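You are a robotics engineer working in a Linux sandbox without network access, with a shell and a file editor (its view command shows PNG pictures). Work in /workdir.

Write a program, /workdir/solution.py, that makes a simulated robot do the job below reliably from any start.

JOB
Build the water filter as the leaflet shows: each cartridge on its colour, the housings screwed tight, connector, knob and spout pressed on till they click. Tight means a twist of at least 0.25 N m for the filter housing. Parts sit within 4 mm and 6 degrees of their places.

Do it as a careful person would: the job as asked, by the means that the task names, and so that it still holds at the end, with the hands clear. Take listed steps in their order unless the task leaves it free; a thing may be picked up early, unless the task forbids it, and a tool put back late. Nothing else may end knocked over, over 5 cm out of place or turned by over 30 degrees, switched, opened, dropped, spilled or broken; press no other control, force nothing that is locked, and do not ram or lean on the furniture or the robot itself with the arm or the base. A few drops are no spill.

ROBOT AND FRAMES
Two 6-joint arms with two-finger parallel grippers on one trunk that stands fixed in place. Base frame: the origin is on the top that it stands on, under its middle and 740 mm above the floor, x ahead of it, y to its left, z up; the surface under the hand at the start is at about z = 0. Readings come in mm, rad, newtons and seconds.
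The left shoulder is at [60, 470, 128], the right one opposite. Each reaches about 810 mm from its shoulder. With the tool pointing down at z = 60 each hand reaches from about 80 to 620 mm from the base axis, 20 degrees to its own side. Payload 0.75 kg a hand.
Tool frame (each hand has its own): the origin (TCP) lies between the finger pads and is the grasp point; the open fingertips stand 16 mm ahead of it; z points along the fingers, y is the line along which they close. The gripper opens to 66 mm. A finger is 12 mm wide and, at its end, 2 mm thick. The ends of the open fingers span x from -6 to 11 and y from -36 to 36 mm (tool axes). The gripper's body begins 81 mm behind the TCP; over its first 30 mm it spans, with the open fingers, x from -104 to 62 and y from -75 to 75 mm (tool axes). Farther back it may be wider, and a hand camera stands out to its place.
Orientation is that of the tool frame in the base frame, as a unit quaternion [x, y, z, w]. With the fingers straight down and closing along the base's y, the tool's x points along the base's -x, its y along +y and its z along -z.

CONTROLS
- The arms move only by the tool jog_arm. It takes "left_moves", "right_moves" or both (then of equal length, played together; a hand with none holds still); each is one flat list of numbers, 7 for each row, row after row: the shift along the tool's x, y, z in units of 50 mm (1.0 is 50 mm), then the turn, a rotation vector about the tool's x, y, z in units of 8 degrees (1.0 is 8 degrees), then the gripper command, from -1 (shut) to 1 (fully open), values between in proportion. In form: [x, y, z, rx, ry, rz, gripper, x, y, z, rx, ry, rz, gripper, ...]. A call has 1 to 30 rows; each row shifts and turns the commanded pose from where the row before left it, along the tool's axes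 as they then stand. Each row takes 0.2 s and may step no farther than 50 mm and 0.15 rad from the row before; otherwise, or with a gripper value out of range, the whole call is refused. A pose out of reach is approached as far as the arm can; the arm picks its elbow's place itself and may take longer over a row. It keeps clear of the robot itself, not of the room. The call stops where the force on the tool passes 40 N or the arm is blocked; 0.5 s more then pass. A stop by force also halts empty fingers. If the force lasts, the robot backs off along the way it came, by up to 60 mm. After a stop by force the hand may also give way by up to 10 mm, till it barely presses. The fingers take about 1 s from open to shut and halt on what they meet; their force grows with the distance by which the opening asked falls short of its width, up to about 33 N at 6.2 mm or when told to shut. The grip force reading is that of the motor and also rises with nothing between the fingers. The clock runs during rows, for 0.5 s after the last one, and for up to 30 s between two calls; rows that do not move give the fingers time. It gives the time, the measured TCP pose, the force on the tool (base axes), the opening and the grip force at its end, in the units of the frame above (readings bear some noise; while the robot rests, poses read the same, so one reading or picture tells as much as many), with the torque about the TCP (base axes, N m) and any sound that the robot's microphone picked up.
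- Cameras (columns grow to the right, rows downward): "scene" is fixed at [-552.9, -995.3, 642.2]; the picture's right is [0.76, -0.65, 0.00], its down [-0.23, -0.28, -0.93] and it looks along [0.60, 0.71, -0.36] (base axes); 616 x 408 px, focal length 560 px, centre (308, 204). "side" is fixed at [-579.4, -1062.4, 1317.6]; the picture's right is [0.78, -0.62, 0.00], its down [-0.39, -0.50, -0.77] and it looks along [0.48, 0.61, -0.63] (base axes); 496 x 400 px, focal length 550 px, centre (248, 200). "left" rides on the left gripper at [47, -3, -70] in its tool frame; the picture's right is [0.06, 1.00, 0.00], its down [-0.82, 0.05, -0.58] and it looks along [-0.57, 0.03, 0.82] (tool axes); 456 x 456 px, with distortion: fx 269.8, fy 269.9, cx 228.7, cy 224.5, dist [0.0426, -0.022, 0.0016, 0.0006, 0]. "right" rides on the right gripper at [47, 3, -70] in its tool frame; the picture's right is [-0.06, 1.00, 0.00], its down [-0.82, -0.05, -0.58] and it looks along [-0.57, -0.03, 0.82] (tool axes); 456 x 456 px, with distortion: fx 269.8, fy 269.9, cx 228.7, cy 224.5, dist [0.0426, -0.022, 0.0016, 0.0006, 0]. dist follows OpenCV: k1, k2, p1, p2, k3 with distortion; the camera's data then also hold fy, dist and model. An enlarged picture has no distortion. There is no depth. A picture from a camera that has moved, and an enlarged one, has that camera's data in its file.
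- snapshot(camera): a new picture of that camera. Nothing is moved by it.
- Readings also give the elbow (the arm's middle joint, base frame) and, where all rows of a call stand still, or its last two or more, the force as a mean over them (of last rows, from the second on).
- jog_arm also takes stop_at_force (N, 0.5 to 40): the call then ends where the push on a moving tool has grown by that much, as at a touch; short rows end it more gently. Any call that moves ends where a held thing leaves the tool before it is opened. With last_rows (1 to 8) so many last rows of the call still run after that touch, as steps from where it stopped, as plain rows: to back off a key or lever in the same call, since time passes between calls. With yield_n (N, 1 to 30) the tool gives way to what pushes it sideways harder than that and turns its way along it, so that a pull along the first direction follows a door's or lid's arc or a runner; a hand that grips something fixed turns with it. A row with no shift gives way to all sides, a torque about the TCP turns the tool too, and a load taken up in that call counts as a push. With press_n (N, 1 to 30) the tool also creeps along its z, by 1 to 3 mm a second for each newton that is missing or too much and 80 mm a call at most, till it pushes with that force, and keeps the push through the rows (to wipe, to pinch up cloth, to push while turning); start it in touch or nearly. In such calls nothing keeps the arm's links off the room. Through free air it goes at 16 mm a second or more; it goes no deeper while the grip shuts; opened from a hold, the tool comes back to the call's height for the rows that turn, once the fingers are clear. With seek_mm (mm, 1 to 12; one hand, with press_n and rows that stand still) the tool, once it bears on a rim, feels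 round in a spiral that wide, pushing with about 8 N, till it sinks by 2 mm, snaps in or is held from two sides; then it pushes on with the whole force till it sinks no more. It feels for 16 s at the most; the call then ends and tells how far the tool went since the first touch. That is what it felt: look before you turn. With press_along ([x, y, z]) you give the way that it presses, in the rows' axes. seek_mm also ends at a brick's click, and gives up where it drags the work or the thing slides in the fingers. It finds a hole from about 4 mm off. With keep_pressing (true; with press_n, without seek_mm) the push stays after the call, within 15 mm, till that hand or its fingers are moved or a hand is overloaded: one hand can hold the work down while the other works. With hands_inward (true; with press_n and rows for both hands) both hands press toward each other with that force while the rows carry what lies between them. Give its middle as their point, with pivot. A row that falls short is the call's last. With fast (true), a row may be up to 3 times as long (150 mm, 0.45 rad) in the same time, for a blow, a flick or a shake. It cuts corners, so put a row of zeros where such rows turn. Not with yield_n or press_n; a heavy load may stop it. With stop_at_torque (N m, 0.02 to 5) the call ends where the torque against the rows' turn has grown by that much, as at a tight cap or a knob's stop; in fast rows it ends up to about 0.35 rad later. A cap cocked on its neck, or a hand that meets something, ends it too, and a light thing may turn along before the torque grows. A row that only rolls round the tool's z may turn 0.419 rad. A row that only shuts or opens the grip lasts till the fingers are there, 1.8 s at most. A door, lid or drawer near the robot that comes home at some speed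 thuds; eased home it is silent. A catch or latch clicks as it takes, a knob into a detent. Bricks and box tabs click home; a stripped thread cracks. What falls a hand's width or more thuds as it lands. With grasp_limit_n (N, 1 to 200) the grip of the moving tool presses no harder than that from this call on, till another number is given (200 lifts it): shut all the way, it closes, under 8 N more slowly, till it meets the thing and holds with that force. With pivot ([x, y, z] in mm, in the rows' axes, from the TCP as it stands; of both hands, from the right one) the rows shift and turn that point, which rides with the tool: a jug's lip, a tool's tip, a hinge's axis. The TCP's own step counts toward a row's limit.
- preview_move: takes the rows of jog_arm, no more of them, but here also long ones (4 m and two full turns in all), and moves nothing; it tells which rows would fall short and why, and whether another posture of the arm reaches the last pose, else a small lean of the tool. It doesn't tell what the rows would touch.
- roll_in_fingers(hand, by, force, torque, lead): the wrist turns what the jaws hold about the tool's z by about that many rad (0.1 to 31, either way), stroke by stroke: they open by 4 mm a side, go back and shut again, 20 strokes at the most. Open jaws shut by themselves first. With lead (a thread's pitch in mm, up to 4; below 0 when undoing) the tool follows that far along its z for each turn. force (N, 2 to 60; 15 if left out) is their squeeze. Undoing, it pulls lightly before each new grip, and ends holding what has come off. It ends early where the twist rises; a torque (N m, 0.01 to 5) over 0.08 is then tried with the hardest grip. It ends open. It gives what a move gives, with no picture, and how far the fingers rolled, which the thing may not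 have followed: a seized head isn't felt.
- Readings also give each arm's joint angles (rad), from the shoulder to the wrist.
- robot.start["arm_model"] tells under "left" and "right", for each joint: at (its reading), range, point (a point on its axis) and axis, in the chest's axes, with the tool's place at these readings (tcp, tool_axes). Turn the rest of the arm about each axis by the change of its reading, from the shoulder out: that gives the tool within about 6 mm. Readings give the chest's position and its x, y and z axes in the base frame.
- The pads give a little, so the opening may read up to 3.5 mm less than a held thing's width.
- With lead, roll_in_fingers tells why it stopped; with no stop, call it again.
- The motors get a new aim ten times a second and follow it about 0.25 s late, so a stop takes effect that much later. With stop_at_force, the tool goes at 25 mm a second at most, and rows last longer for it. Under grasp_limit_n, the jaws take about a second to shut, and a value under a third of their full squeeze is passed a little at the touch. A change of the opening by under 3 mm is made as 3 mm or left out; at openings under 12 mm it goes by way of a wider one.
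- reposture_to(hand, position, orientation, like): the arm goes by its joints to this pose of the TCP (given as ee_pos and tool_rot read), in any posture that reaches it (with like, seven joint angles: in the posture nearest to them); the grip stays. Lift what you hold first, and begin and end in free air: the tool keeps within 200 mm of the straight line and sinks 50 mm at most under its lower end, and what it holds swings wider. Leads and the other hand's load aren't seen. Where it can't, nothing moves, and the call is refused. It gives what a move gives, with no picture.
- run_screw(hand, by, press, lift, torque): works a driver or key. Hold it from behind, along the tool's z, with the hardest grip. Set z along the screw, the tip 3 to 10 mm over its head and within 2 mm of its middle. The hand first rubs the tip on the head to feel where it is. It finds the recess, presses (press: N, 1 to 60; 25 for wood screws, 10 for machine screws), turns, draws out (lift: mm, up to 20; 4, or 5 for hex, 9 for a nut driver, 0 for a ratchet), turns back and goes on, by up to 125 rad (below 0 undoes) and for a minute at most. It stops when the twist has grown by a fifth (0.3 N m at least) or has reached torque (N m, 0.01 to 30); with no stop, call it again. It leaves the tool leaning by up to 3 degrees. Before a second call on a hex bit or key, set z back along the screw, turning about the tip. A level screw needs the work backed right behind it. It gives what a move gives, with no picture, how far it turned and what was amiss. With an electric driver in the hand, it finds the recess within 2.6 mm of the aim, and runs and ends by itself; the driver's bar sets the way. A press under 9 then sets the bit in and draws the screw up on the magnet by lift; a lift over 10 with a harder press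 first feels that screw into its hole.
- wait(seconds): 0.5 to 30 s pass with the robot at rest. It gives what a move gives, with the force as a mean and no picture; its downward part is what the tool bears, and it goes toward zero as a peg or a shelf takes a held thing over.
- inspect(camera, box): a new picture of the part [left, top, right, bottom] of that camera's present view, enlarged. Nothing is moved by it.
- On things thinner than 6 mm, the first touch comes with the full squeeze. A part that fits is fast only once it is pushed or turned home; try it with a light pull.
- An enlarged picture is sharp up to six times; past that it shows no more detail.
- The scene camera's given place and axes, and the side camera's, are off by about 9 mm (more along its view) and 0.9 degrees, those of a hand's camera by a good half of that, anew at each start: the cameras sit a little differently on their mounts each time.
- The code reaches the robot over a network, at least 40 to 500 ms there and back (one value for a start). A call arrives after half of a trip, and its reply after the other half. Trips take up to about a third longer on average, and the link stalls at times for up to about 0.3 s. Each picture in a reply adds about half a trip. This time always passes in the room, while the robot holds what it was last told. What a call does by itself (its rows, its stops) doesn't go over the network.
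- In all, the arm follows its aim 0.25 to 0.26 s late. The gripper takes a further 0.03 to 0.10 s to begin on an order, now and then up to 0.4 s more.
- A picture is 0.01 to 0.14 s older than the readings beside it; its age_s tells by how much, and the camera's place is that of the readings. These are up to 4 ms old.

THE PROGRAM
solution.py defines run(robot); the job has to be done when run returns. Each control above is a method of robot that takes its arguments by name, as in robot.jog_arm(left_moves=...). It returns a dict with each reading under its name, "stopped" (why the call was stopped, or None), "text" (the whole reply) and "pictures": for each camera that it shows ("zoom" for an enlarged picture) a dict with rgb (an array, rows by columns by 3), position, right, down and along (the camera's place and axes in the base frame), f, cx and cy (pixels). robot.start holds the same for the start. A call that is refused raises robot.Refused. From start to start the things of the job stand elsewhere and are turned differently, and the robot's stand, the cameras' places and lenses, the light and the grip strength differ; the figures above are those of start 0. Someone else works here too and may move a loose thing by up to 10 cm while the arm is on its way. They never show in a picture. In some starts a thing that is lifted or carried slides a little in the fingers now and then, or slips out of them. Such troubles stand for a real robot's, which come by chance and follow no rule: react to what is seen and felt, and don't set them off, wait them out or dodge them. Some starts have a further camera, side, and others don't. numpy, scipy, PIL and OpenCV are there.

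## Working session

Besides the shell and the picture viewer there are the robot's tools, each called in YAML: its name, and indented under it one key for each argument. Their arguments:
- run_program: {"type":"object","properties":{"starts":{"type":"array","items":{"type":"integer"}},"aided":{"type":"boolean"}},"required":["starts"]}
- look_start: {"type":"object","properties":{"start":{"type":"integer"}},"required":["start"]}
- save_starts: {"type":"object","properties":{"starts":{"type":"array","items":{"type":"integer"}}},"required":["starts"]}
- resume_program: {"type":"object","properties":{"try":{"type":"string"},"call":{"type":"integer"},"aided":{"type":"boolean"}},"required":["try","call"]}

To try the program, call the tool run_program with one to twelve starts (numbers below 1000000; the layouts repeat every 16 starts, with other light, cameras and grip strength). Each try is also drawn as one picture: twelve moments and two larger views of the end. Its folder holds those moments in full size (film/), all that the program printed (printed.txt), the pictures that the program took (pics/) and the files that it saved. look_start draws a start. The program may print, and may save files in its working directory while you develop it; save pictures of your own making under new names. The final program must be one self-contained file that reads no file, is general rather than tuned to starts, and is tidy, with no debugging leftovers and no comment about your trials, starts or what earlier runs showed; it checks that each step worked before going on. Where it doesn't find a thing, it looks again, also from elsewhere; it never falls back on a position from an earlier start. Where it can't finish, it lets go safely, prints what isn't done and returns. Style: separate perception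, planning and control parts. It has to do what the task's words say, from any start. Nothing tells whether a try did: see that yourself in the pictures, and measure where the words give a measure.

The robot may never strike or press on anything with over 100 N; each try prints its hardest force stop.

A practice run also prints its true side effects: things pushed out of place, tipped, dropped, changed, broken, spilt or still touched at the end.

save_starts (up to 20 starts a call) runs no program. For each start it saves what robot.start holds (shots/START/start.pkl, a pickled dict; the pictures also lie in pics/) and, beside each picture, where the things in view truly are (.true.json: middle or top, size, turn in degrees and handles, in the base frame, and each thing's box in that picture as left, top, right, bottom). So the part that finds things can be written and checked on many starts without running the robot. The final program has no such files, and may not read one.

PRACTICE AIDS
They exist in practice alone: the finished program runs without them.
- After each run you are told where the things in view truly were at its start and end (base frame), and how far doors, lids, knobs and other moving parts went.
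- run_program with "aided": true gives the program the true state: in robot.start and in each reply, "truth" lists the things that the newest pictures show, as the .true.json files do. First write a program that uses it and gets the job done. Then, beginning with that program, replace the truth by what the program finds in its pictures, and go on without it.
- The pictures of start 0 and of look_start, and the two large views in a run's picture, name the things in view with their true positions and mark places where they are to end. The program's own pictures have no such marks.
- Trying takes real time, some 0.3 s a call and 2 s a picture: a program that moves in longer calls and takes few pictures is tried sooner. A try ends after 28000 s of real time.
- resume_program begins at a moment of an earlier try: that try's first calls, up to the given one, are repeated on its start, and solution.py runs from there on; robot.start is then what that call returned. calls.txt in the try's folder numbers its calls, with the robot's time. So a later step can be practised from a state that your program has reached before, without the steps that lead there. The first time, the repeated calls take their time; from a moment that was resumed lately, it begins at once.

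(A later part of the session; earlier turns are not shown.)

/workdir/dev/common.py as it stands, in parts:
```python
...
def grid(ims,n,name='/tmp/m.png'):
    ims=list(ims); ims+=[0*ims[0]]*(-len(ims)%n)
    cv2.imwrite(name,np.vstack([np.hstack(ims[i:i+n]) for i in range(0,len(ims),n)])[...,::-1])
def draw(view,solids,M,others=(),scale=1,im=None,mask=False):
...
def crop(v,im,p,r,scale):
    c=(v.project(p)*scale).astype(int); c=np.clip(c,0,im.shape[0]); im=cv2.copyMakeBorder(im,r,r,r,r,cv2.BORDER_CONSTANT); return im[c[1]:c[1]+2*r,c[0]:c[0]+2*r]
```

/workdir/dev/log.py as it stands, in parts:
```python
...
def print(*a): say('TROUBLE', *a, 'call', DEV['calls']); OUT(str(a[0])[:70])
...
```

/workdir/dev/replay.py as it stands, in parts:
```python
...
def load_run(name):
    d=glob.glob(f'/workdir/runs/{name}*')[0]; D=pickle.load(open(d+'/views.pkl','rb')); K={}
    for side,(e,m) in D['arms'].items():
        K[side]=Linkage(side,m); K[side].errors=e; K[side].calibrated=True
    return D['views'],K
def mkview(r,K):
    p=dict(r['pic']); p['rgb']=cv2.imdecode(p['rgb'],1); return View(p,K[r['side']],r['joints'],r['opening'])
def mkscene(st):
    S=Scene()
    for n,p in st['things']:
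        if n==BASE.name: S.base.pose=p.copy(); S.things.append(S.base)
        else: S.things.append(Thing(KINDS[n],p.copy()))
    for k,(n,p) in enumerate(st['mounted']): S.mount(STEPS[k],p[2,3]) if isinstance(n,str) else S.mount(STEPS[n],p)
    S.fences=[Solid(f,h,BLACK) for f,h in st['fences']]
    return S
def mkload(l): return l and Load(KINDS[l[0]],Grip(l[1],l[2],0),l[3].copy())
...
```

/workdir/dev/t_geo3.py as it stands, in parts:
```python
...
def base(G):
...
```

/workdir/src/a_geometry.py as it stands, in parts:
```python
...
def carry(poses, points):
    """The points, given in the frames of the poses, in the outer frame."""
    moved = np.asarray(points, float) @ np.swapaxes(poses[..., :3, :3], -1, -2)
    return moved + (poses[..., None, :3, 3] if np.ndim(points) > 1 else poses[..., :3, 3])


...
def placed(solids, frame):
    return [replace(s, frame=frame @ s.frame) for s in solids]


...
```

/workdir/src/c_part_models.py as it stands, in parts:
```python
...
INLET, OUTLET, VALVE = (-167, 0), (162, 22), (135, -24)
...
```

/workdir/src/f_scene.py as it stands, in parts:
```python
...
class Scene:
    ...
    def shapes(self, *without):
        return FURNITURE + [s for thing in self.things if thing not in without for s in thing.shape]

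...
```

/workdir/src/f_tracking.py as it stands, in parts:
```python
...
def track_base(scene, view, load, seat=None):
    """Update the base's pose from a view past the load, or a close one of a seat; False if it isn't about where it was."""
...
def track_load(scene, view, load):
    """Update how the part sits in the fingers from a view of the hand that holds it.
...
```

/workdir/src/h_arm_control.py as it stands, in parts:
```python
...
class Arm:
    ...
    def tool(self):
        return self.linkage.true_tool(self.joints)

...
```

```bash
cd /workdir; awk '/STEP 10/{f=1} /STEP 11/{f=0} f' runs/047_start61/trace.txt | sed -n '/> insert/,$p' | tail -n +30 | grep -a "track\|enter" | cut -c1-230 | head -60; cat src/b_robot_model.py
```

```text
   track_base #108 True 0.72/0.46/64 d[0.1 0.  0.2] r[-0.1 -0.1  0. ] at [272.2 -24.3  28.5] TRUE [276. -23.  29.] y-87 t0 z[0.0, 58.0]
   track_load #108 True 0.70/0.00/112 0.73/0.00/112 0.32/0.00/118 0.75/0.00/111 0.77/0.00/111 0.76/0.00/111 0.44/0.00/113 d[ 0. -0.  0.] r[ 0.   0.  -0.1] at [263.6 141.9  81. ] TRUE [268. 144.  83.] y-23 t0 z[58.0, 108.0]
  > enter 1014
!   enter False left 14.1 push 16 call 1024
   track_base #109 True 0.73/0.43/67 d[-0.   0.3 -0.2] r[0.1 0.  0. ] at [272.2 -24.1  28.3] TRUE [276. -23.  29.] y-87 t0 z[0.0, 58.0]
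   track_load #109 True 0.74/0.00/109 0.78/0.00/109 0.36/0.00/116 0.77/0.00/109 0.77/0.00/109 0.76/0.00/109 0.50/0.00/109 d[-0. -0. -0.] r[ 0.1  0.1 -0.1] at [261.7 140.9  82.5] TRUE [266. 143.  85.] y-23 t1 z[60.0, 110.0]
  > enter 1036
!   enter False left 12.1 push 17 call 1049
   track_base #110 True 0.71/0.46/64 d[ 0.2 -0.2 -0.4] r[-0. -0. -0.] at [272.4 -24.3  27.9] TRUE [276. -23.  29.] y-87 t0 z[0.0, 58.0]
   track_load #110 True 0.74/0.00/116 0.74/0.00/116 0.35/0.00/121 0.73/0.00/116 0.71/0.00/115 0.72/0.00/116 0.46/0.00/120 d[ 0. -0.  0.] r[ 0.  -0.1 -0.1] at [265.6 142.7  82.5] TRUE [269. 145.  85.] y-23 t1 z[60.0, 110.0]
  > enter 1063
!   enter False left 14.1 push 14 call 1077
   track_base #111 True 0.69/0.47/66 d[ 0.1 -0.1  0.5] r[ 0.  -0.1  0. ] at [272.5 -24.3  28.4] TRUE [276. -23.  29.] y-87 t0 z[0.0, 58.0]
   track_load #111 True 0.75/0.00/111 0.74/0.00/111 0.31/0.00/115 0.73/0.00/111 0.74/0.00/110 0.75/0.00/111 0.49/0.00/106 d[-0. -0. -0.] r[-0.1 -0.1  0.2] at [264.3 140.3  82.2] TRUE [268. 142.  84.] y-23 t1 z[59.0, 110.0]
  > enter 1089
!   enter False left 1.3 push 32 call 1111
   track_base #112 True 0.73/0.45/65 d[-0.4  0.4  0.5] r[-0. -0.  0.] at [272.1 -23.9  28.8] TRUE [275. -22.  29.] y-87 t0 z[0.0, 58.0]
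   track_load #112 True 0.72/0.00/111 0.70/0.00/111 0.34/0.00/114 0.72/0.00/111 0.69/0.00/110 0.73/0.00/111 0.43/0.00/113 d[0. 0. 0.] r[-0.  -0.1  0. ] at [262.8 142.5  82.9] TRUE [266. 144.  85.] y-23 t0 z[60.0, 110.0]
  > enter 1126
!   enter False left 13.6 push 17 call 1138
   track_base #113 True 0.71/0.45/66 d[ 0.2  0.2 -0.3] r[ 0.1 -0.   0.1] at [272.2 -23.7  28.5] TRUE [275. -22.  29.] y-87 t0 z[0.0, 58.0]
   track_load #113 True 0.70/0.00/110 0.70/0.00/109 0.32/0.00/113 0.71/0.00/109 0.71/0.00/109 0.68/0.00/109 0.52/0.00/108 d[-0.1 -0.  -0. ] r[ 0.  -0.  -0.1] at [260.1 140.5  80.3] TRUE [264. 142.  83.] y-23 t0 z[58.0, 108.0]
  > enter 1151
!   enter False left 14.0 push 16 call 1167
   track_load #114 True 0.74/0.00/84 0.75/0.00/84 0.29/0.00/84 0.75/0.00/84 0.74/0.00/84 0.77/0.00/84 0.55/0.00/70 d[-0.  -0.1 -0. ] r[-0.1  0.   0.1] at [316.1 400.7  45.7] TRUE [320. 401.  47.] y58 t92 z[33.0, 61.0]
   track #115 True 0.75/0.71/103 0.40/0.67/104 0.75/0.71/103 0.15/0.27/109 0.26/0.36/110 0.13/0.25/108 0.36/0.67/103 d[ 1.3 -0.  -1.9] r[-0.1 -0.1  0. ] at [320.2 400.6   7.6] TRUE [323. 401.   9.] y60 t90 z[-4.0, 23.0]
   track #116 True 0.72/0.74/168 0.34/0.69/174 d[-0.3  0.3  0.1] r[-0.1 -0.1 -0.3] at [319.8 400.8   7.7] TRUE [323. 401.   9.] y60 t90 z[-4.0, 23.0]
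   track_base #117 True 0.72/0.47/66 0.76/0.47/64 d[-1.3 -0.6  0.1] r[-0.1  0.4 -0.3] at [271.1 -24.2  28.6] TRUE [275. -22.  29.] y-87 t0 z[0.0, 58.0]
   track_load #117 True 0.71/0.00/78 d[ 0.1 -0.6  0.1] r[ 0.1 -0.5 -0.1] at [261.6 144.6  91.9] TRUE [265. 146.  94.] y-24 t1 z[69.0, 119.0]
   track_base #118 True 0.78/0.45/76 d[0.4 0.2 0.3] r[-0.1 -0.   0.2] at [271.5 -24.   28.9] TRUE [275. -22.  29.] y-87 t0 z[0.0, 58.0]
   track_load #118 True 0.83/0.00/107 d[ 0.  -0.1  0. ] r[-0.1 -0.3  0.1] at [263.7 142.5  81.6] TRUE [267. 144.  84.] y-24 t1 z[59.0, 109.0]
  > enter 1224
!   enter False left 11.8 push 14 call 1241
   track_base #119 True 0.76/0.48/74 d[ 0.3  0.2 -0.3] r[-0.  -0.1  0.1] at [271.7 -23.8  28.6] TRUE [275. -22.  29.] y-87 t0 z[0.0, 58.0]
   track_load #119 True 0.77/0.00/104 0.83/0.00/106 0.23/0.00/106 0.81/0.00/106 0.81/0.00/110 0.82/0.00/106 0.54/0.00/111 d[ 0.  -0.1  0. ] r[ 0.1 -0.1 -0.1] at [262.8 142.1  82.1] TRUE [266. 144.  84.] y-24 t1 z[59.0, 110.0]
  > enter 1252
!   enter False left 13.2 push 15 call 1263
   track_base #120 True 0.78/0.51/75 d[ 0.2 -0.3  0.5] r[-0.1 -0.   0. ] at [271.9 -24.   29.1] TRUE [275. -22.  29.] y-87 t0 z[0.0, 58.0]
   track_load #120 True 0.82/0.00/118 0.85/0.00/118 0.26/0.00/113 0.85/0.00/118 0.85/0.00/118 0.44/0.00/132 0.64/0.00/113 d[-0.1 -0.  -0. ] r[ 0.  -0.2  0. ] at [262.  141.3  80.9] TRUE [265. 143.  83.] y-24 t1 z[58.0, 108.0]
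  > enter 1275
!   enter False left 12.8 push 14 call 1291
   track_base #121 True 0.82/0.46/76 d[-0.1  0.1 -0. ] r[ 0. -0. -0.] at [271.7 -23.9  29.1] TRUE [275. -22.  29.] y-87 t0 z[0.0, 58.0]
   track_load #121 True 0.80/0.00/113 0.87/0.00/113 0.29/0.00/106 0.87/0.00/113 0.84/0.00/119 0.45/0.00/137 0.60/0.00/114 d[ 0.  -0.1  0. ] r[ 0.1  0.2 -0.1] at [264.7 143.   82.9] TRUE [268. 144.  85.] y-23 t1 z[60.0, 111.0]
  > enter 1303
!   enter False left 13.4 push 15 call 1315
   track_base #122 True 0.77/0.45/78 d[ 0.4 -0.   0.1] r[-0.1 -0.   0.1] at [272.1 -23.9  29.2] TRUE [275. -22.  29.] y-87 t0 z[0.0, 58.0]
   track_load #122 True 0.78/0.00/106 0.78/0.00/110 0.32/0.00/95 0.81/0.00/113 0.81/0.00/113 0.81/0.00/107 0.75/0.00/117 d[-0.  0. -0.] r[-0.  -0.1  0. ] at [264.  141.6  82.9] TRUE [267. 143.  85.] y-23 t1 z[60.0, 110.0]
  > enter 1327
!   enter True left 0.2 push 15 call 1345

# ======================================================================
# Models: the arms
# ======================================================================

UPPER_ARM, ELBOW_BEND = np.hypot(300, 59.55), np.arctan2(59.55, 300)
FOREARM, HAND_LENGTH = 300.0, 199.7
# The ranges that are used keep the elbow and the wrist from getting straight.
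JOINT_LOW = np.array([-2.1, -1.815, 0.38, -3.05, 0.1, -3.05])
JOINT_HIGH = np.array([2.1, 1.222, 3.0, 3.05, 2.199, 3.05])
SHOULDERS = {"left": np.array([60.0, 470.0, 128.0]), "right": np.array([60.0, -470.0, 128.0])}
JOINT_SIGNS = {"left": np.array([-1, 1, 1, -1, 1, -1.0]), "right": np.ones(6)}
FULL_OPENING = 66.0
FINGERTIP = 17.0
PADS = np.array([3.0, 0.0, 8.0])


class Linkage:
    """Kinematics of one arm, and how its true pose departs from the one that the motors read.

    `errors` holds six joint offsets, six joint compliances under the arm's own weight, the
    shift and turn of the hand camera on its mount, and those of the whole arm on the table.
    """
    EXPECTED = np.r_[np.zeros(6), np.array([0, 0, -0.05, 0.35, 0.4, 0]) * DEG, np.zeros(12)]
    SPREAD = np.r_[np.array([3, 0.7, 0.7, 4, 2, 3, 0.01, 0.04, 0.1, 0.2, 0.2, 0.01]) * DEG,
                   [5.0] * 3, [0.5 * DEG] * 3, 2.5, 2.5, 1.5, 0.25 * DEG, 0.25 * DEG, 0.01 * DEG]

    def __init__(self, side, mount):
        self.shoulder = SHOULDERS[side]
        self.mount = mount
        self.errors = self.EXPECTED.copy()
        self.calibrated = False

    def links(self, q):
        """Frames at the shoulder, elbow, wrist (before and after its pitch) and tool."""
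        base = shift(*self.shoulder) @ about(2, q[..., 0])
        elbow = base @ about(1, q[..., 1] + ELBOW_BEND) @ shift(z=UPPER_ARM) @ about(1, q[..., 2] - ELBOW_BEND)
        forearm = elbow @ shift(z=FOREARM) @ about(2, q[..., 3])
        wrist = forearm @ about(1, q[..., 4])
        return base, elbow, forearm, wrist, wrist @ about(2, q[..., 5]) @ shift(z=HAND_LENGTH)

    def forward(self, q):
        return self.links(q)[-1]

    def reach(self, wrists):
        """The first three joint angles that put the wrist at these places; NaN where none do."""
        w = wrists - self.shoulder
        c = ((w ** 2).sum(-1) - UPPER_ARM ** 2 - FOREARM ** 2) / (2 * UPPER_ARM * FOREARM)
        bend = np.arccos(np.where(np.abs(c) > 1, np.nan, c))
        lean = np.arctan2(np.hypot(w[..., 0], w[..., 1]), w[..., 2])
        lean = lean - np.arctan2(FOREARM * np.sin(bend), UPPER_ARM + FOREARM * np.cos(bend))
        return np.stack([np.arctan2(w[..., 1], w[..., 0]), lean - ELBOW_BEND, bend + ELBOW_BEND], -1)

    def solve(self, tools):
        q = self.reach(tools[..., :3, 3] - tools[..., :3, 2] * HAND_LENGTH)
        r = about(1, -q[..., 1] - q[..., 2]) @ about(2, -q[..., 0]) @ tools
        wrist = [np.arctan2(r[..., 1, 2], r[..., 0, 2]), np.arccos(np.clip(r[..., 2, 2], -1, 1)),
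                 np.arctan2(r[..., 2, 1], -r[..., 2, 0])]
        return np.concatenate([q, np.stack(wrist, -1)], -1)

    def weight_torques(self, q):
        base, elbow, forearm, wrist, tool = self.links(q)
        s, e, w = base[..., :3, 3], elbow[..., :3, 3], wrist[..., :3, 3]
        masses = [(1, (s + e) / 2), (2, (e + w) / 2), (5, carry(tool, [-5, 0, -110]))]
        joints = [(s, base[..., :3, 2]), (s, base[..., :3, 1]), (e, elbow[..., :3, 1]),
                  (w, forearm[..., :3, 2]), (w, wrist[..., :3, 1]), (w, wrist[..., :3, 2])]
        weight = -0.00785 * UP
        return np.stack([sum((np.cross(c - point, weight) * axis).sum(-1) for last, c in masses if last >= j)
                         for j, (point, axis) in enumerate(joints)], -1)

    def true_joints(self, read):
        return read + self.errors[:6] + self.errors[6:12] * self.weight_torques(read)

    def read_joints(self, true):
        return true - (self.true_joints(true - self.errors[:6]) - (true - self.errors[:6]))

    def footing(self):
        return nudged(shift(*self.shoulder), self.errors[18:]) @ shift(*-self.shoulder)

    def true_tool(self, read):
        """Where the tool truly is when the motors read these joint angles."""
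        return self.footing() @ self.forward(self.true_joints(read))

    def readings_for(self, tools):
        """The joint angles to be read when the tool truly has these poses."""
        return self.read_joints(self.solve(inverse(self.footing()) @ tools))

    def camera_mount(self):
        return nudged(self.mount, self.errors[12:18])


def joint_margin(q):
    """How far the joints are from their limits (negative: beyond them or out of reach)."""
    return np.nan_to_num(np.minimum(q - JOINT_LOW, JOINT_HIGH - q).min(-1), nan=-1.0)


# Cross-sections of a finger: z, its span in x, and its inner and outer face beyond half the opening.
FINGER_SECTIONS = np.array([[FINGERTIP, -1, 10, 0, 2], [0, -6, 14, 0, 9.5], [-20, -14, 19, 1.5, 18],
                            [-40, -24, 28, 3, 26], [-56, -24, 28, 4, 26]])


def finger_corners(opening, side, sections=FINGER_SECTIONS):
    return np.vstack([lattice([x0, x1], side * (opening / 2 + np.array([y0, y1])), z) for z, x0, x1, y0, y1 in sections])


def finger_points(opening):
    """Points on the surface of both fingers."""
    sections = np.array([[np.interp(-z, -FINGER_SECTIONS[:, 0], column) for column in FINGER_SECTIONS.T]
                         for z in (FINGERTIP, 9, 0, -12, -26, -40, -56)])
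    corners = [finger_corners(opening, side, sections) for side in (1, -1)]
    backs = [lattice((x0 + x1) / 2, np.array([1, -1]) * (opening / 2 + y1), z) for z, x0, x1, _, y1 in sections[3:]]
    return np.vstack(corners + backs)


# The hand behind its fingers, as balls (x, y, z, radius): rail, camera, motor, bracket and wrist.
HAND_BALLS = np.array([[x, y, -81, 14] for x in (-9, 9) for y in np.linspace(-65, 65, 7)]
                      + [[51, 0, -79, 15], [30, 0, -82, 8], [-10, 0, -112, 33], [-52, 0, -120, 20]]
                      + [[x, y, z, 20] for x, z in ((-97, -108), (-76, -118)) for y in (-8, 8)]
                      + [[-5, 6, -150, 42], [0, 0, -195, 38]], float)


def hand_balls(opening):
    fingers = finger_points(opening)
    return np.vstack([np.c_[fingers, np.zeros(len(fingers))], HAND_BALLS])
```

```bash
cd /workdir/dev; cat > a_tmp.py <<'E'
exec(open('replay.py').read().split("if __name__")[0])
ims=[]
for run,n in [('047_start61',107),('047_start61',118),('047_start55',96),('047_start52',104),('047_start54',102),('047_start56',102)]:
    R,K=load_run(run)
    cand=[i for i,r in enumerate(R) if any(u[0]=='track_base' and u[2] and u[2][0]=='hose connector' and u[3] is not None for u in r.get('uses',[]))]
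    n=n if n in cand else cand[0]
    r=R[n]; v=mkview(r,K); sc=2
    im=cv2.resize(v.rgb,None,fx=sc,fy=sc,interpolation=cv2.INTER_CUBIC)
    for name,st,a,b in r['uses']:
        S=mkscene(st); l=mkload(a); held=placed(l.kind.shape,v.tool@l.pose)
        if name=='track_load':
            track_load(S,v,l); draw(v,l.kind.shape,v.tool@l.pose,S.shapes(),scale=sc,im=im)
        else:
            track_base(S,v,l,b); draw(v,S.base.kind.shape,S.base.pose,S.shapes(S.base)+held,scale=sc,im=im); B=S.base.pose
    print(run,n,v.rgb.shape,v.focal,[t for t in r['truth'] if t['name'] in('hose connector','filter base')])
    ims.append(cv2.resize(crop(v,im,carry(B,(*INLET,58)),220,sc),(456,456)))
grid(ims,3)
E
python3 a_tmp.py
```

```text
047_start61 107 (456, 456, 3) [381. 381.] [{'name': 'filter base', 'centre': [276.0, -23.0, 29.0], 'size': [380.0, 100.0, 58.0], 'yaw': -87.0, 'tilt': 0, 'foot_top_z': [0.0, 58.0]}, {'name': 'hose connector', 'centre': [268.0, 143.0, 85.0], 'size': [19.0, 19.0, 50.0], 'yaw': -23.0, 'tilt': 1, 'foot_top_z': [60.0, 110.0]}]
047_start61 118 (456, 456, 3) [398. 398.] [{'name': 'filter base', 'centre': [275.0, -22.0, 29.0], 'size': [380.0, 100.0, 58.0], 'yaw': -87.0, 'tilt': 0, 'foot_top_z': [0.0, 58.0]}, {'name': 'hose connector', 'centre': [267.0, 144.0, 84.0], 'size': [19.0, 19.0, 50.0], 'yaw': -24.0, 'tilt': 1, 'foot_top_z': [59.0, 109.0]}]
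047_start55 96 (456, 456, 3) [442.4 442.4] [{'name': 'filter base', 'centre': [275.0, 73.0, 29.0], 'size': [380.0, 100.0, 58.0], 'yaw': -91.0, 'tilt': 0, 'foot_top_z': [0.0, 58.0]}, {'name': 'hose connector', 'centre': [280.0, 239.0, 83.0], 'size': [19.0, 19.0, 50.0], 'yaw': -18.0, 'tilt': 0, 'foot_top_z': [58.0, 108.0]}]
047_start52 104 (456, 456, 3) [395.5 395.5] [{'name': 'filter base', 'centre': [228.0, 16.0, 29.0], 'size': [380.0, 100.0, 58.0], 'yaw': -92.0, 'tilt': 0, 'foot_top_z': [0.0, 58.0]}, {'name': 'hose connector', 'centre': [233.0, 183.0, 85.0], 'size': [19.0, 19.0, 50.0], 'yaw': 46.0, 'tilt': 1, 'foot_top_z': [60.0, 110.0]}]
047_start54 100 (456, 456, 3) [395.5 395.5] [{'name': 'filter base', 'centre': [312.0, 48.0, 29.0], 'size': [380.0, 100.0, 58.0], 'yaw': -94.0, 'tilt': 0, 'foot_top_z': [0.0, 58.0]}, {'name': 'hose connector', 'centre': [324.0, 215.0, 85.0], 'size': [19.0, 19.0, 50.0], 'yaw': 73.0, 'tilt': 1, 'foot_top_z': [60.0, 110.0]}]
047_start56 93 (456, 456, 3) [379.9 379.9] [{'name': 'filter base', 'centre': [275.0, -36.0, 29.0], 'size': [380.0, 100.0, 58.0], 'yaw': -90.0, 'tilt': 0, 'foot_top_z': [0.0, 58.0]}, {'name': 'hose connector', 'centre': [274.0, 132.0, 87.0], 'size': [19.0, 19.0, 50.0], 'yaw': 19.0, 'tilt': 0, 'foot_top_z': [62.0, 112.0]}]
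```

View /tmp/m.png

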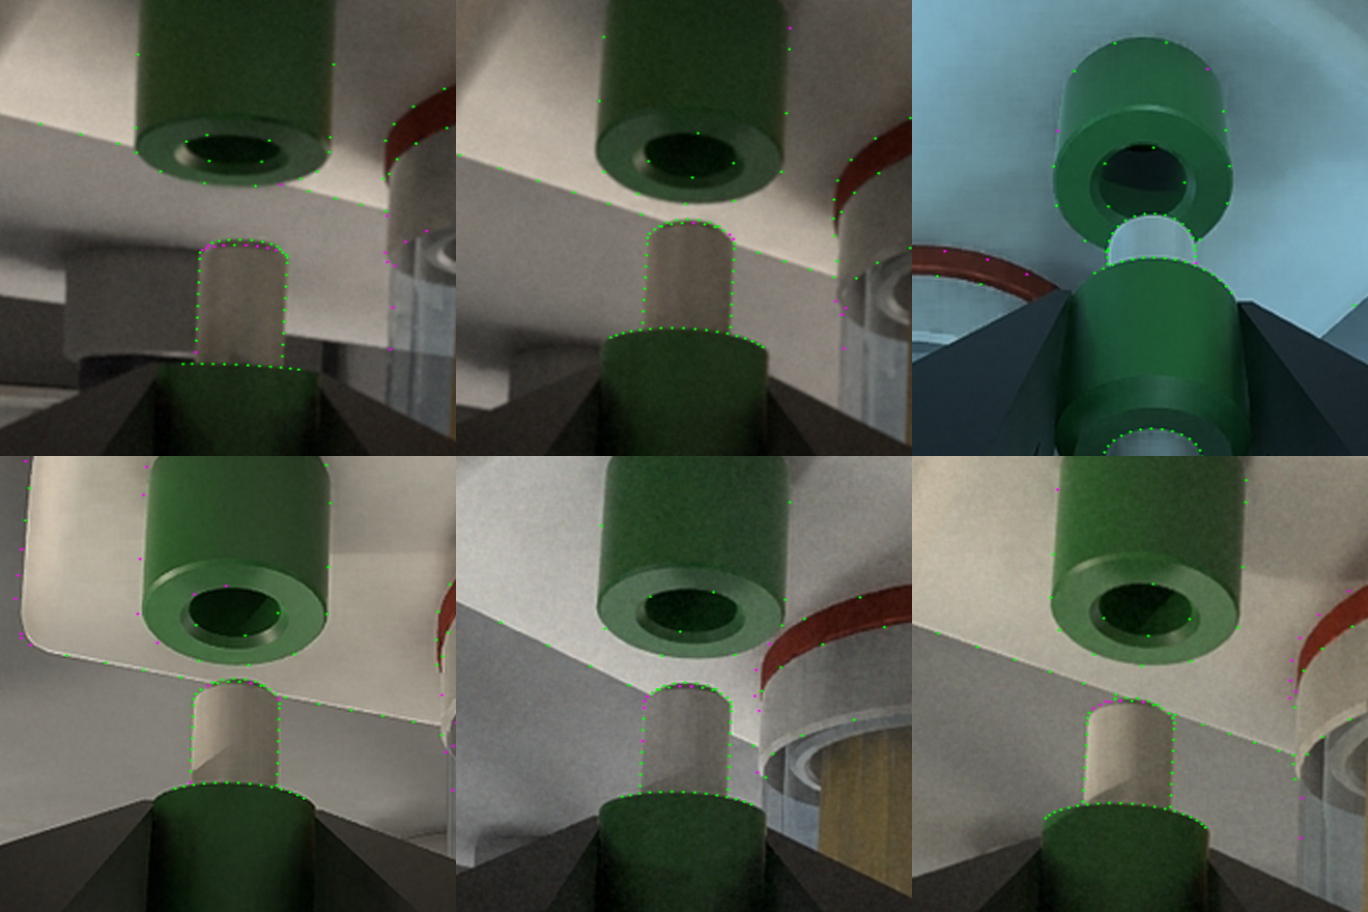

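```bash
cd /workdir; cat src/d_fitting.py
```

```text
# ======================================================================
# Perception: fitting shapes to the edges in pictures
# ======================================================================

# How much thicker or thinner than its model a thing may look, which mustn't be taken for a change of distance.
SWELLING = 0.15


def picture_pose(picture):
    u, _, vt = np.linalg.svd(np.c_[picture["right"], picture["down"], picture["along"]])
    return pose(u @ vt, picture["position"])


class View:
    """A picture of a hand camera, with the readings at which it was taken."""

    def __init__(self, picture, linkage, joints, opening):
        self.linkage, self.joints, self.opening = linkage, joints, opening
        self.focal = np.array([picture["f"], picture.get("fy", picture["f"])])
        self.centre = np.array([picture["cx"], picture["cy"]]) - 0.5
        self.lens = np.array(picture.get("dist", np.zeros(5)))
        self.rgb = np.asarray(picture["rgb"], np.uint8)
        self.size = np.array(self.rgb.shape[1::-1])
        self.image = cv2.GaussianBlur(self.rgb.astype(np.float32), (0, 0), 0.7)
        self.locate()

    def locate(self):
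        """Place the camera, and mask the fingers, by the arm's present calibration."""
        self.tool = self.linkage.true_tool(self.joints)
        self.pose = self.tool @ self.linkage.camera_mount()
        self.from_world = inverse(self.pose)
        fingers = np.zeros(self.rgb.shape[:2], np.uint8)
        for side, k in itertools.product((1, -1), range(len(FINGER_SECTIONS) - 1)):
            corners = carry(self.tool, finger_corners(self.opening, side, FINGER_SECTIONS[k:k + 2]))
            cv2.fillConvexPoly(fingers, cv2.convexHull(self.project(corners).round().astype(np.int32)), 1)
        rim = self.focal[0] * (0.012 if self.linkage.calibrated else 0.09)
        self.clear = cv2.distanceTransform(1 - fingers, cv2.DIST_L2, 3) > rim

    def move(self, correction):
        self.pose = correction @ self.pose
        self.from_world = inverse(self.pose)

    def pixels(self, points):
        """Pixels of points given in the camera's frame."""
        x = points[..., :2] / np.maximum(points[..., 2:], 1.0)
        k1, k2, p1, p2, _ = self.lens
        near = np.clip(x, -1, 1)
        r2, xy = (near ** 2).sum(-1, keepdims=True), near[..., :1] * near[..., 1:]
        x = x * (1 + k1 * r2 + k2 * r2 ** 2) + 2 * xy * [p1, p2] + (r2 + 2 * near ** 2) * [p2, p1]
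        return np.clip(x * self.focal + self.centre, -2e4, 2e4)

    def project(self, points):
        return self.pixels(carry(self.from_world, points))

    def shows(self, pixels, border=2):
        inside = ((pixels >= border) & (pixels <= self.size - 1 - border)).all(-1)
        at = np.clip(pixels.round().astype(int), 0, self.size - 1)
        return inside & self.clear[at[..., 1], at[..., 0]]

    def meets_table(self, rays):
        ways = rays @ self.pose[:3, :3].T
        x = self.pose[0, 3] + ways[:, 0] * self.pose[2, 3] / np.maximum(-ways[:, 2], 1e-6)
        return (ways[:, 2] < -0.1) & (x > -70) & (x < 730)

    def sample(self, pixels, image=None):
        image = self.image if image is None else image
        at = pixels.astype(np.float32)
        return cv2.remap(image, at[..., 0], at[..., 1], cv2.INTER_LINEAR, borderMode=cv2.BORDER_REPLICATE)


def outline(solid, step):
    """Points and tangents along the edges of a solid that is given in the camera's frame."""
    eye, half = -solid.frame[:3, 3] @ solid.frame[:3, :3], solid.half
    points, tangents = [np.zeros((0, 3))], [np.zeros((0, 3))]

    def add_line(a, b):
        n = max(1, int(np.linalg.norm(b - a) / step))
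        points.append(a + (b - a) * (np.arange(n)[:, None] + 0.5) / n)
        tangents.append(np.tile(unit(b - a), (n, 1)))

    if not solid.is_round:
        for axis, i, j in itertools.product(range(3), (1, -1), (1, -1)):
            add_line(half * np.roll([-1, i, j], axis), half * np.roll([1, i, j], axis))
    else:
        for radius, z in itertools.product((solid.radius, solid.bore), (-half[2], half[2])):
            if radius and solid.rims:
                points.append(circle(radius, z, max(8, int(2 * np.pi * radius / step))))
                tangents.append(points[-1][:, [1, 0, 2]] * [-1, 1, 0] / radius)
        away = np.hypot(eye[0], eye[1])
        for side in (1, -1) if away > solid.radius else ():
            a = np.arctan2(eye[1], eye[0]) + side * np.arccos(solid.radius / away)
            foot = solid.radius * np.array([np.cos(a), np.sin(a), 0])
            add_line(foot - half[2] * UP, foot + half[2] * UP)
    return carry(solid.frame, np.vstack(points)), np.vstack(tangents) @ solid.frame[:3, :3].T


@dataclass
class Edges:
    """Edge points that a view should show, with the change of colour along their outward normals."""
    points: np.ndarray
    pixels: np.ndarray
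    normals: np.ndarray
    contrast: np.ndarray
    shiny: np.ndarray


def in_front_of(others, rays):
    """Those of the solids (camera frame) that any of the rays may meet."""
    if not others:
        return []
    centres = np.array([s.frame[:3, 3] for s in others])
    sizes = np.array([np.linalg.norm(s.half) for s in others])
    along = np.maximum(centres @ rays.T, 0).max(1)
    return [s for s, met in zip(others, (centres ** 2).sum(1) - along ** 2 < (sizes + 3) ** 2) if met]


def telling_colour(a, b):
    """The mix of channels that tells the colours a from b, even with one of them in shadow."""
    brighter = np.log(np.linalg.norm(a, axis=1, keepdims=True) / np.linalg.norm(b, axis=1, keepdims=True))
    return unit(a) - unit(b) + unit(unit(a) + unit(b)) * (brighter - np.clip(brighter, -0.3, 0.3))


def expected_edges(view, solids, others, most=260):
    """The visible edges of the solids (base frame) among the others; None if there are too few."""
    solids, others = placed(solids, view.from_world), placed(others, view.from_world)
    span = 2 * max(np.linalg.norm(s.half) for s in solids)
    spacing = [max(min(5 * np.linalg.norm(s.frame[:3, 3]) / view.focal[0], span / 16), span / 120) for s in solids]
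    outlines = [outline(s, step) for s, step in zip(solids, spacing)]
    points, tangents = map(np.vstack, zip(*outlines))
    owner = np.repeat(np.arange(len(solids)), [len(p) for p, _ in outlines])
    keep = np.flatnonzero((points[:, 2] > 20) & view.shows(view.pixels(points), 3))
    if len(keep) < 12:
        return None
    keep = keep[::1 + len(keep) // (4 * most)]
    points, tangents, owner = points[keep], tangents[keep], owner[keep]
    depth = np.linalg.norm(points, axis=1)
    across = unit(np.cross(points, tangents)) * depth[:, None] / 1500
    scene = solids + in_front_of(others, unit(points))
    rays = unit(np.vstack([points + across, points - across]))
    hit, which = cast(scene, rays)
    which[(which < 0) & ~view.meets_table(rays)] = -2
    hit, which = hit.reshape(2, -1), which.reshape(2, -1)
    colours = np.array([ANY_COLOUR if s.colour in CHANGEFUL else s.colour for s in scene] + [ANY_COLOUR, TABLE], float)
    contrast = telling_colour(*colours[which])
    alike = np.linalg.norm(contrast, axis=1) < 0.08
    stands_out = np.abs(np.minimum(hit[0], 1e4) - np.minimum(hit[1], 1e4)) > 8
    own = which == owner
    keep = np.where(own, np.abs(hit - depth) < 5, hit > depth - 0.6).all(0)
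    keep &= (own[0] != own[1]) & (stands_out | ~alike)
    if keep.sum() < 10:
        return None
    contrast[alike] = np.nan
    outward = np.where(own[0], -1, 1)[:, None]
    points, tangents, across, contrast = (a[keep] for a in (points, tangents, outward * across, outward * contrast))
    pixels = view.pixels(points)
    normals = unit(view.pixels(points + 0.1 * tangents) - pixels)[:, ::-1] * [-1, 1]
    normals *= np.sign(((view.pixels(points + across) - pixels) * normals).sum(1))[:, None]
    return Edges(points, pixels, normals, unit(contrast), np.isnan(colours[owner[keep], :1]))


def match_edges(view, edges, reach):
    """For each expected edge point: how many pixels off the picture has it, and how clearly."""
    offsets = np.linspace(-1, 1, 33) * (reach + 1)
    lines = edges.pixels[:, None] + offsets[:, None] * edges.normals[:, None]
    ahead, behind = (view.sample(lines + side * edges.normals[:, None]) for side in (1, -1))
    change = ahead - behind
    unsigned = np.isnan(edges.contrast[:, :1])
    strength = np.where(unsigned, np.linalg.norm(change, axis=2),
                        np.einsum("nkc,nc->nk", change, np.nan_to_num(edges.contrast)))
    peak = view.shows(lines)
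    peak[:, 1:-1] &= (strength[:, 1:-1] >= strength[:, :-2]) & (strength[:, 1:-1] > strength[:, 2:])
    clarity = peak * np.clip((strength / ((ahead + behind).mean(2) / 2 + 30) - 0.04) / 0.14, 0, 1)
    # Highlights on chrome are stronger than its outline, so there the outermost clear edge counts.
    farther_out = np.maximum.accumulate(clarity[:, :1:-1], 1)[:, ::-1]
    merit = np.where(edges.shiny, clarity[:, 1:-1] * (1 - 0.8 * farther_out),
                     np.sqrt(np.maximum(peak * strength, 0))[:, 1:-1]) * np.exp(-0.5 * (offsets[1:-1] / reach) ** 2)
    i, j = np.arange(len(merit)), merit.argmax(1) + 1
    a, b, c = strength[i, j - 1], strength[i, j], strength[i, j + 1]
    fraction = 0.5 * np.clip((a - c) / np.minimum(a - 2 * b + c, -1e-6), -1, 1)
    return offsets[j] + fraction * (offsets[1] - offsets[0]), clarity[i, j]


def edge_slopes(view, edges, centre):
    """Pixels that the edges move for a shift of the shape, a turn about the centre (base axes) and a swelling."""
    moved = view.pixels(edges.points[:, None] + 0.01 * view.from_world[:3, :3].T) - edges.pixels[:, None]
    slopes = np.einsum("nkc,nc->nk", moved, edges.normals) / 0.01
    return np.c_[slopes, np.cross(carry(view.pose, edges.points) - centre, slopes), np.linalg.norm(slopes, axis=1)]


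@dataclass
class Fit:
    pose: np.ndarray
    score: float = 0.0
    count: int = 0
    information: np.ndarray = field(default_factory=lambda: np.zeros((6, 6)))
    likeness: float = 0.0

    @property
    def merit(self):
        return self.score * max(self.likeness, 0.0)


def slack(shift_mm, turn_deg, axes=np.eye(3), pivot=(0, 0, 0)):
    """Information matrix of a guess that may be off by so much along and about the axes.

    The turns are about the pivot, which is given from the guess's origin.
    """
    spread = np.r_[np.broadcast_to(shift_mm, 3), np.broadcast_to(turn_deg, 3) * DEG]
    at_pivot = np.eye(6)
    at_pivot[:3, 3:] = np.cross(np.eye(3), pivot).T
    local = np.kron(np.eye(2), axes.T) @ at_pivot / spread[:, None]
    return local.T @ local


def keep_depth(view, point, frame, spread):
    """Information matrix that keeps a point of the thing in that frame at its distance from the camera."""
    return slack((50, 50, spread), 90, swing(UP, unit(point - view.pose[:3, 3])), point - frame[:3, 3])


def fit_shape(views, solids, guess, prior, others=(), reaches=(7, 4, 2, 1.5)):
    """Move the shape from the guess till its edges lie on those of the views.

    The reaches, in pixels of an unenlarged picture, say how far to search in each round.
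    """
    result = Fit(guess)
    for reach in reaches:
        found = []
        for view in views:
            edges = expected_edges(view, placed(solids, result.pose), others)
            if edges is not None:
                scale = max(1.0, view.focal[0] / 350)
                off, clarity = match_edges(view, edges, reach * scale)
                found.append(np.c_[edge_slopes(view, edges, result.pose[:3, 3]) / scale, off / scale, clarity])
        if not found:
            return Fit(guess)
        found = np.vstack(found)
        slopes, off, clarity = found[:, :7], found[:, 7], found[:, 8]
        pull, step = np.r_[prior @ difference(guess, result.pose), 0], np.zeros(7)
        for width in reach / np.array([1, 1.5, 2, 3]):
            weights = clarity / (1 + ((off - slopes @ step) / width) ** 2) ** 2
            weights *= min(1.0, 150 * len(views) / len(off)) / max(1.0, width) ** 2
            information = (slopes.T * weights) @ slopes
            step = np.linalg.solve(information + block_diag(prior, SWELLING ** -2), (slopes.T * weights) @ off + pull)
        score = np.mean(clarity * (np.abs(off - slopes @ step) < 1))
        result = Fit(nudged(result.pose, step[:6]), score, len(off), information[:6, :6])
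    return result
```

```bash
cd /workdir; cat src/a_geometry.py; cat src/f_scene.py
```

```text
"""Builds the water filter: rings, cartridges, housings, knob, connector and spout.

Lengths are in mm, angles in rad, poses are 4 x 4 matrices in the base frame.
The file has five parts: geometry, models, perception, planning and control.
"""
import functools
import itertools
from dataclasses import dataclass, field, replace

import cv2
import numpy as np
from scipy.linalg import block_diag
from scipy.optimize import least_squares
from scipy.spatial.transform import Rotation

# ======================================================================
# Geometry
# ======================================================================

UP = np.array([0.0, 0.0, 1.0])
DEG = np.pi / 180


class Trouble(Exception):
    """A step did not work out; it may be tried anew."""


class OutOfReach(Trouble):
    """The arm can't go where it should."""


def unit(v):
    return v / np.maximum(np.linalg.norm(v, axis=-1, keepdims=True), 1e-12)


def turn(vector):
    return Rotation.from_rotvec(vector).as_matrix()


def turn_vector(matrix):
    return Rotation.from_matrix(matrix).as_rotvec()


def about(axis, angle):
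    """Poses that turn by the angles about the x (0), y (1) or z (2) axis."""
    angle = np.asarray(angle, float)
    out = np.broadcast_to(np.eye(4), angle.shape + (4, 4)).copy()
    i, j = (axis + 1) % 3, (axis + 2) % 3
    out[..., i, i] = out[..., j, j] = np.cos(angle)
    out[..., j, i] = np.sin(angle)
    out[..., i, j] = -np.sin(angle)
    return out


def pose(rotation, position):
    out = np.eye(4)
    out[:3, :3], out[:3, 3] = rotation, position
    return out


def shift(x=0.0, y=0.0, z=0.0):
    return pose(np.eye(3), (x, y, z))


def flat(x, y, yaw, z=0.0):
    return shift(x, y, z) @ about(2, yaw)


def inverse(poses):
    return np.linalg.inv(poses)


def carry(poses, points):
    """The points, given in the frames of the poses, in the outer frame."""
    moved = np.asarray(points, float) @ np.swapaxes(poses[..., :3, :3], -1, -2)
    return moved + (poses[..., None, :3, 3] if np.ndim(points) > 1 else poses[..., :3, 3])


def heading(frame):
    return np.arctan2(frame[1, 0], frame[0, 0])


def wrap(angle):
    return (angle + np.pi) % (2 * np.pi) - np.pi


def angle_between(a, b):
    return np.arccos(np.clip(np.sum(a * b, axis=-1), -1, 1))


def swing(a, b):
    """The smallest rotation that takes the direction a to the direction b."""
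    return turn(unit(np.cross(a, b)) * angle_between(a, b))


def difference(a, b):
    """Shift and turn, in outer axes, that lead from pose b to pose a."""
    return np.r_[a[:3, 3] - b[:3, 3], turn_vector(a[:3, :3] @ b[:3, :3].T)]


def nudged(frame, step):
    return pose(turn(step[3:]) @ frame[:3, :3], frame[:3, 3] + step[:3])


def circle(radius, z, count=12, start=0.0, end=2 * np.pi):
    a = start + (end - start) * (np.arange(count) + 0.5) / count
    return np.c_[radius * np.cos(a), radius * np.sin(a), np.full(count, z)]


def lattice(xs, ys, zs):
    return np.array(list(itertools.product(*map(np.atleast_1d, (xs, ys, zs)))), float)


@dataclass(frozen=True, eq=False)
class Solid:
    """A box, or a cylinder along z with an optional bore."""
    frame: np.ndarray
    half: np.ndarray
    colour: tuple
    radius: float = 1e4
    bore: float = 0.0
    rims: bool = True

    @property
    def is_round(self):
        return self.radius < 1e3


def tube(radius, low, high, colour, bore=0.0, at=(0, 0), rims=True):
    half = np.array([radius, radius, (high - low) / 2])
    return Solid(shift(*at, (low + high) / 2), half, colour, radius, bore, rims)


def cone(radii, low, high, colour):
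    """A cone with these radii at its ends, as a pile of thin tubes."""
    levels = np.linspace(low, high, 4)
    return [tube(radius, a, b, colour, rims=False) for radius, a, b in zip(np.linspace(*radii, 7)[1::2], levels, levels[1:])]


def block(low, high, colour):
    low, high = np.array(low, float), np.array(high, float)
    return Solid(shift(*(low + high) / 2), (high - low) / 2, colour)


def rod(radius, a, b, colour):
    a, b = np.array(a, float), np.array(b, float)
    half = np.array([radius, radius, np.linalg.norm(b - a) / 2])
    return Solid(pose(swing(UP, unit(b - a)), (a + b) / 2), half, colour, radius, rims=False)


def placed(solids, frame):
    return [replace(s, frame=frame @ s.frame) for s in solids]


def lowest_point(solids, frame):
    """The height of the lowest point of round solids, given in that frame."""
    return min(s.frame[2, 3] - abs(s.frame[2, 2]) * s.half[2] - np.hypot(*s.frame[2, :2]) * s.radius
               for s in placed(solids, frame))


def cast(solids, rays):
    """Distance to, and number of, the first solid along rays from the origin (-1: none)."""
    frames = np.array([s.frame for s in solids])
    half = np.array([s.half for s in solids])[:, None]
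    radii = np.array([[s.radius, s.bore] for s in solids])
    o = -np.einsum("mj,mjk->mk", frames[:, :3, 3], frames[:, :3, :3])[:, None]
    d = rays @ frames[:, :3, :3]
    d = np.where(np.abs(d) < 1e-9, 1e-9, d)
    middle, width = -o / d, half / np.abs(d)
    enter, leave = (middle - width).max(2), (middle + width).min(2)
    slope = d[..., 0] ** 2 + d[..., 1] ** 2
    nearest = -(o[..., 0] * d[..., 0] + o[..., 1] * d[..., 1]) / slope
    miss = (o[..., 0] ** 2 + o[..., 1] ** 2) / slope - nearest ** 2
    outer = np.sqrt(np.maximum(radii[:, :1] ** 2 / slope - miss, 0))
    inner = np.sqrt(np.maximum(radii[:, 1:] ** 2 / slope - miss, 0))
    enter, leave = np.maximum(enter, nearest - outer), np.minimum(leave, nearest + outer)
    enter = np.where((np.abs(enter - nearest) < inner) & (radii[:, 1:] > 0), nearest + inner, enter)
    enter = np.where((enter < leave) & (enter > 0), enter, np.inf)
    first = enter.argmin(0)
    distance = enter[first, np.arange(len(rays))]
    return distance, np.where(np.isfinite(distance), first, -1)


def distance_to(solids, points, limit=60.0):
    """Signed distance from the points to the nearest solid, cut off at the limit."""
    flat_points = points.reshape(-1, 3)
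    best = np.full(len(flat_points), limit)
    if not len(flat_points):
        return best.reshape(points.shape[:-1])
    low, high = flat_points.min(0), flat_points.max(0)
    for s in solids:
        centre = s.frame[:3, 3]
        reach = np.abs(s.frame[:3, :3]) @ s.half + limit
        if np.any(centre + reach < low) or np.any(centre - reach > high):
            continue
        local = (flat_points - centre) @ s.frame[:3, :3]
        over = np.abs(local) - s.half
        if s.is_round:
            radial = np.hypot(local[:, 0], local[:, 1])
            over[:, 0] = np.maximum(radial - s.radius, s.bore - radial if s.bore else -1e3)
            over[:, 1] = -1e3
        outside = np.maximum(over, 0)
        deepest = np.maximum(np.maximum(over[:, 0], over[:, 1]), over[:, 2])
        best = np.minimum(best, np.sqrt(np.einsum("ij,ij->i", outside, outside)) + np.minimum(deepest, 0))
    return best.reshape(points.shape[:-1])



# ======================================================================
# Perception: what stands where
# ======================================================================

# Kinds that look alike are sought together. The plainest come first, and hide from the later ones.
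SEARCH_ORDER = [[RING], [BOARD], [HOLDER], list(CARTRIDGES.values()), [HOUSING], [CONNECTOR], [KNOB]]
LEAST_MERIT = {RING: 0.18, BOARD: 0.2, HOLDER: 0.2, HOUSING: 0.16, CONNECTOR: 0.18, KNOB: 0.38, SPOUT: 0.2,
               BASE: 0.3, **{kind: 0.4 for kind in CARTRIDGES.values()}}
WALL = block([715, -1200, 0], [900, 1200, 1200], WHITE)
AROUND_POLE = tube(54, 0, 150, BLACK)


@dataclass(eq=False)
class Thing:
    kind: Kind
    pose: np.ndarray

    @property
    def shape(self):
        return placed(self.kind.shape, self.pose)

    @property
    def hull(self):
        return placed(self.kind.hull, self.pose)

    @property
    def middle(self):
        return carry(self.pose, self.kind.middle)


def unexplored(low, high):
    """Room for whatever may stand on the table between these values of y."""
    return [block([-60, low, 0], [760, high, 175], BLACK), block([440, low, 0], [760, high, 280], BLACK)]


class Scene:
    """The things on the table. Mounted parts count as part of the base."""

    def __init__(self):
        self.base = Thing(BASE, None)
        self.things = []
        self.mounted = {}
        self.fences = unexplored(-1000, 1000)

    def of_kind(self, kind):
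        return [thing for thing in self.things if thing.kind is kind]

    def missing(self, kind):
        count = len(self.of_kind(kind)) + sum(step.kind is kind for step in self.mounted)
        return (3 if kind in (RING, HOUSING) else 1) - count

    def shapes(self, *without):
        return FURNITURE + [s for thing in self.things if thing not in without for s in thing.shape]

    def hulls(self, *without):
        return FURNITURE + [s for thing in self.things if thing not in without for s in thing.hull]

    def obstacles(self, *without):
        return self.hulls(*without) + self.fences + [WALL, AROUND_POLE]

    def mount(self, step, height):
        """Note that the step's part sits at that height on the base, or with None that it doesn't."""
        self.mounted.pop(step, None)
        if height is not None:
            self.mounted[step] = Thing(step.kind, step.pose(height))
        parts = self.mounted.values()
        self.base.kind = replace(BASE, shape=BASE.shape + [s for part in parts for s in part.shape],
                                 hull=BASE.hull + [s for part in parts for s in part.hull])

    def accept(self, found):
        """Add those of the (kind, fit) pairs that are clear enough, still missing and not inside another thing."""
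        old, new = self.hulls(), []
        for kind, fit in sorted(found, key=lambda pair: -pair[1].merit):
            points = carry(fit.pose, surface_points(kind.hull))
            has_room = distance_to(old, points).min() > -4 and distance_to(new, points).min() > 5
            has_room &= all(np.linalg.norm(other.middle - points.mean(0)) > 18 for other in self.of_kind(kind))
            if fit.merit > LEAST_MERIT[kind] and self.missing(kind) > 0 and has_room:
                self.things.append(Thing(kind, fit.pose))
                new += self.things[-1].hull
        return bool(new)

    def seek(self, kinds, views, region=WHOLE_TABLE):
        if SPOUT in kinds and self.missing(SPOUT) > 0:
            self.seek_spout_in_holder(views)
        while any(self.missing(kind) > 0 for kind in kinds):
            carriers = self.of_kind(BOARD) if RING in kinds else self.of_kind(RING) if BOARD in kinds else []
            found = [(kind, fit) for kind in kinds if self.missing(kind) > 0 for fit in
                     candidates(kind, views, self.shapes(), self.hulls(*carriers), region, 4 if kind.size > 70 else 9)]
            if not self.accept(found):
                break

    def seek_spout_in_holder(self, views):
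        for holder in self.of_kind(HOLDER):
            places = [holder.pose @ about(2, side) @ SPOUT_IN_HOLDER for side in (0, np.pi)]
            fits = []
            for place, yaw in itertools.product(places, np.arange(0, 360, 15) * DEG):
                guess = place @ about(2, yaw) @ about(1, 2 * DEG)
                best_views = views_of(SPOUT, guess, views, self.shapes(), 4)
                fits.append(fit_shape(best_views, SPOUT.shape, guess, slack(2, (2, 2, 10)), self.shapes(), (5, 3, 1.5)))
            best = max(fits, key=lambda fit: fit.score)
            if best.score > 0.4:
                self.things.append(Thing(SPOUT, best.pose))

    def seek_leaflet(self, views):
        fits = [judge(LEAFLET, views_of(LEAFLET, guess, views, [], 6), guess, slack((25, 25, 1), (0.5, 0.5, 4)),
                      self.shapes(), (20, 14, 10, 7, 4, 2)) for guess in
                guesses(LEAFLET_FOOT, LEAFLET_FOOT.rests[0], views, np.array([[380, -450], [650, 450]]), self.hulls(), 4)]
        best = max(fits, key=lambda fit: fit.merit, default=Fit(None))
        if best.score > 0.5:
            self.things.append(Thing(LEAFLET, best.pose))

    def explore(self, views):
        """Find what is still missing, but for the spout, which takes a closer look."""
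        if not self.of_kind(LEAFLET):
            self.seek_leaflet(views)
        for kinds in SEARCH_ORDER:
            self.seek(kinds, views)

    def fence_off(self):
        """Keep the arms off the table to both sides of the job's things."""
        ys = [thing.middle[1] for thing in self.things]
        right, left = min(min(ys), -250), max(max(ys), 400)
        self.fences = [block([170, -1000, 0], [760, right - 100, 32], BLACK), block([-60, left + 100, 0], [760, 1000, 32], BLACK),
                       *placed(unexplored(-1000, right - 230), shift(230)), *unexplored(left + 230, 1000)]
        if not self.of_kind(LEAFLET):
            self.fences.append(block([500, -250, 0], [760, 400, 270], PAPER))
```

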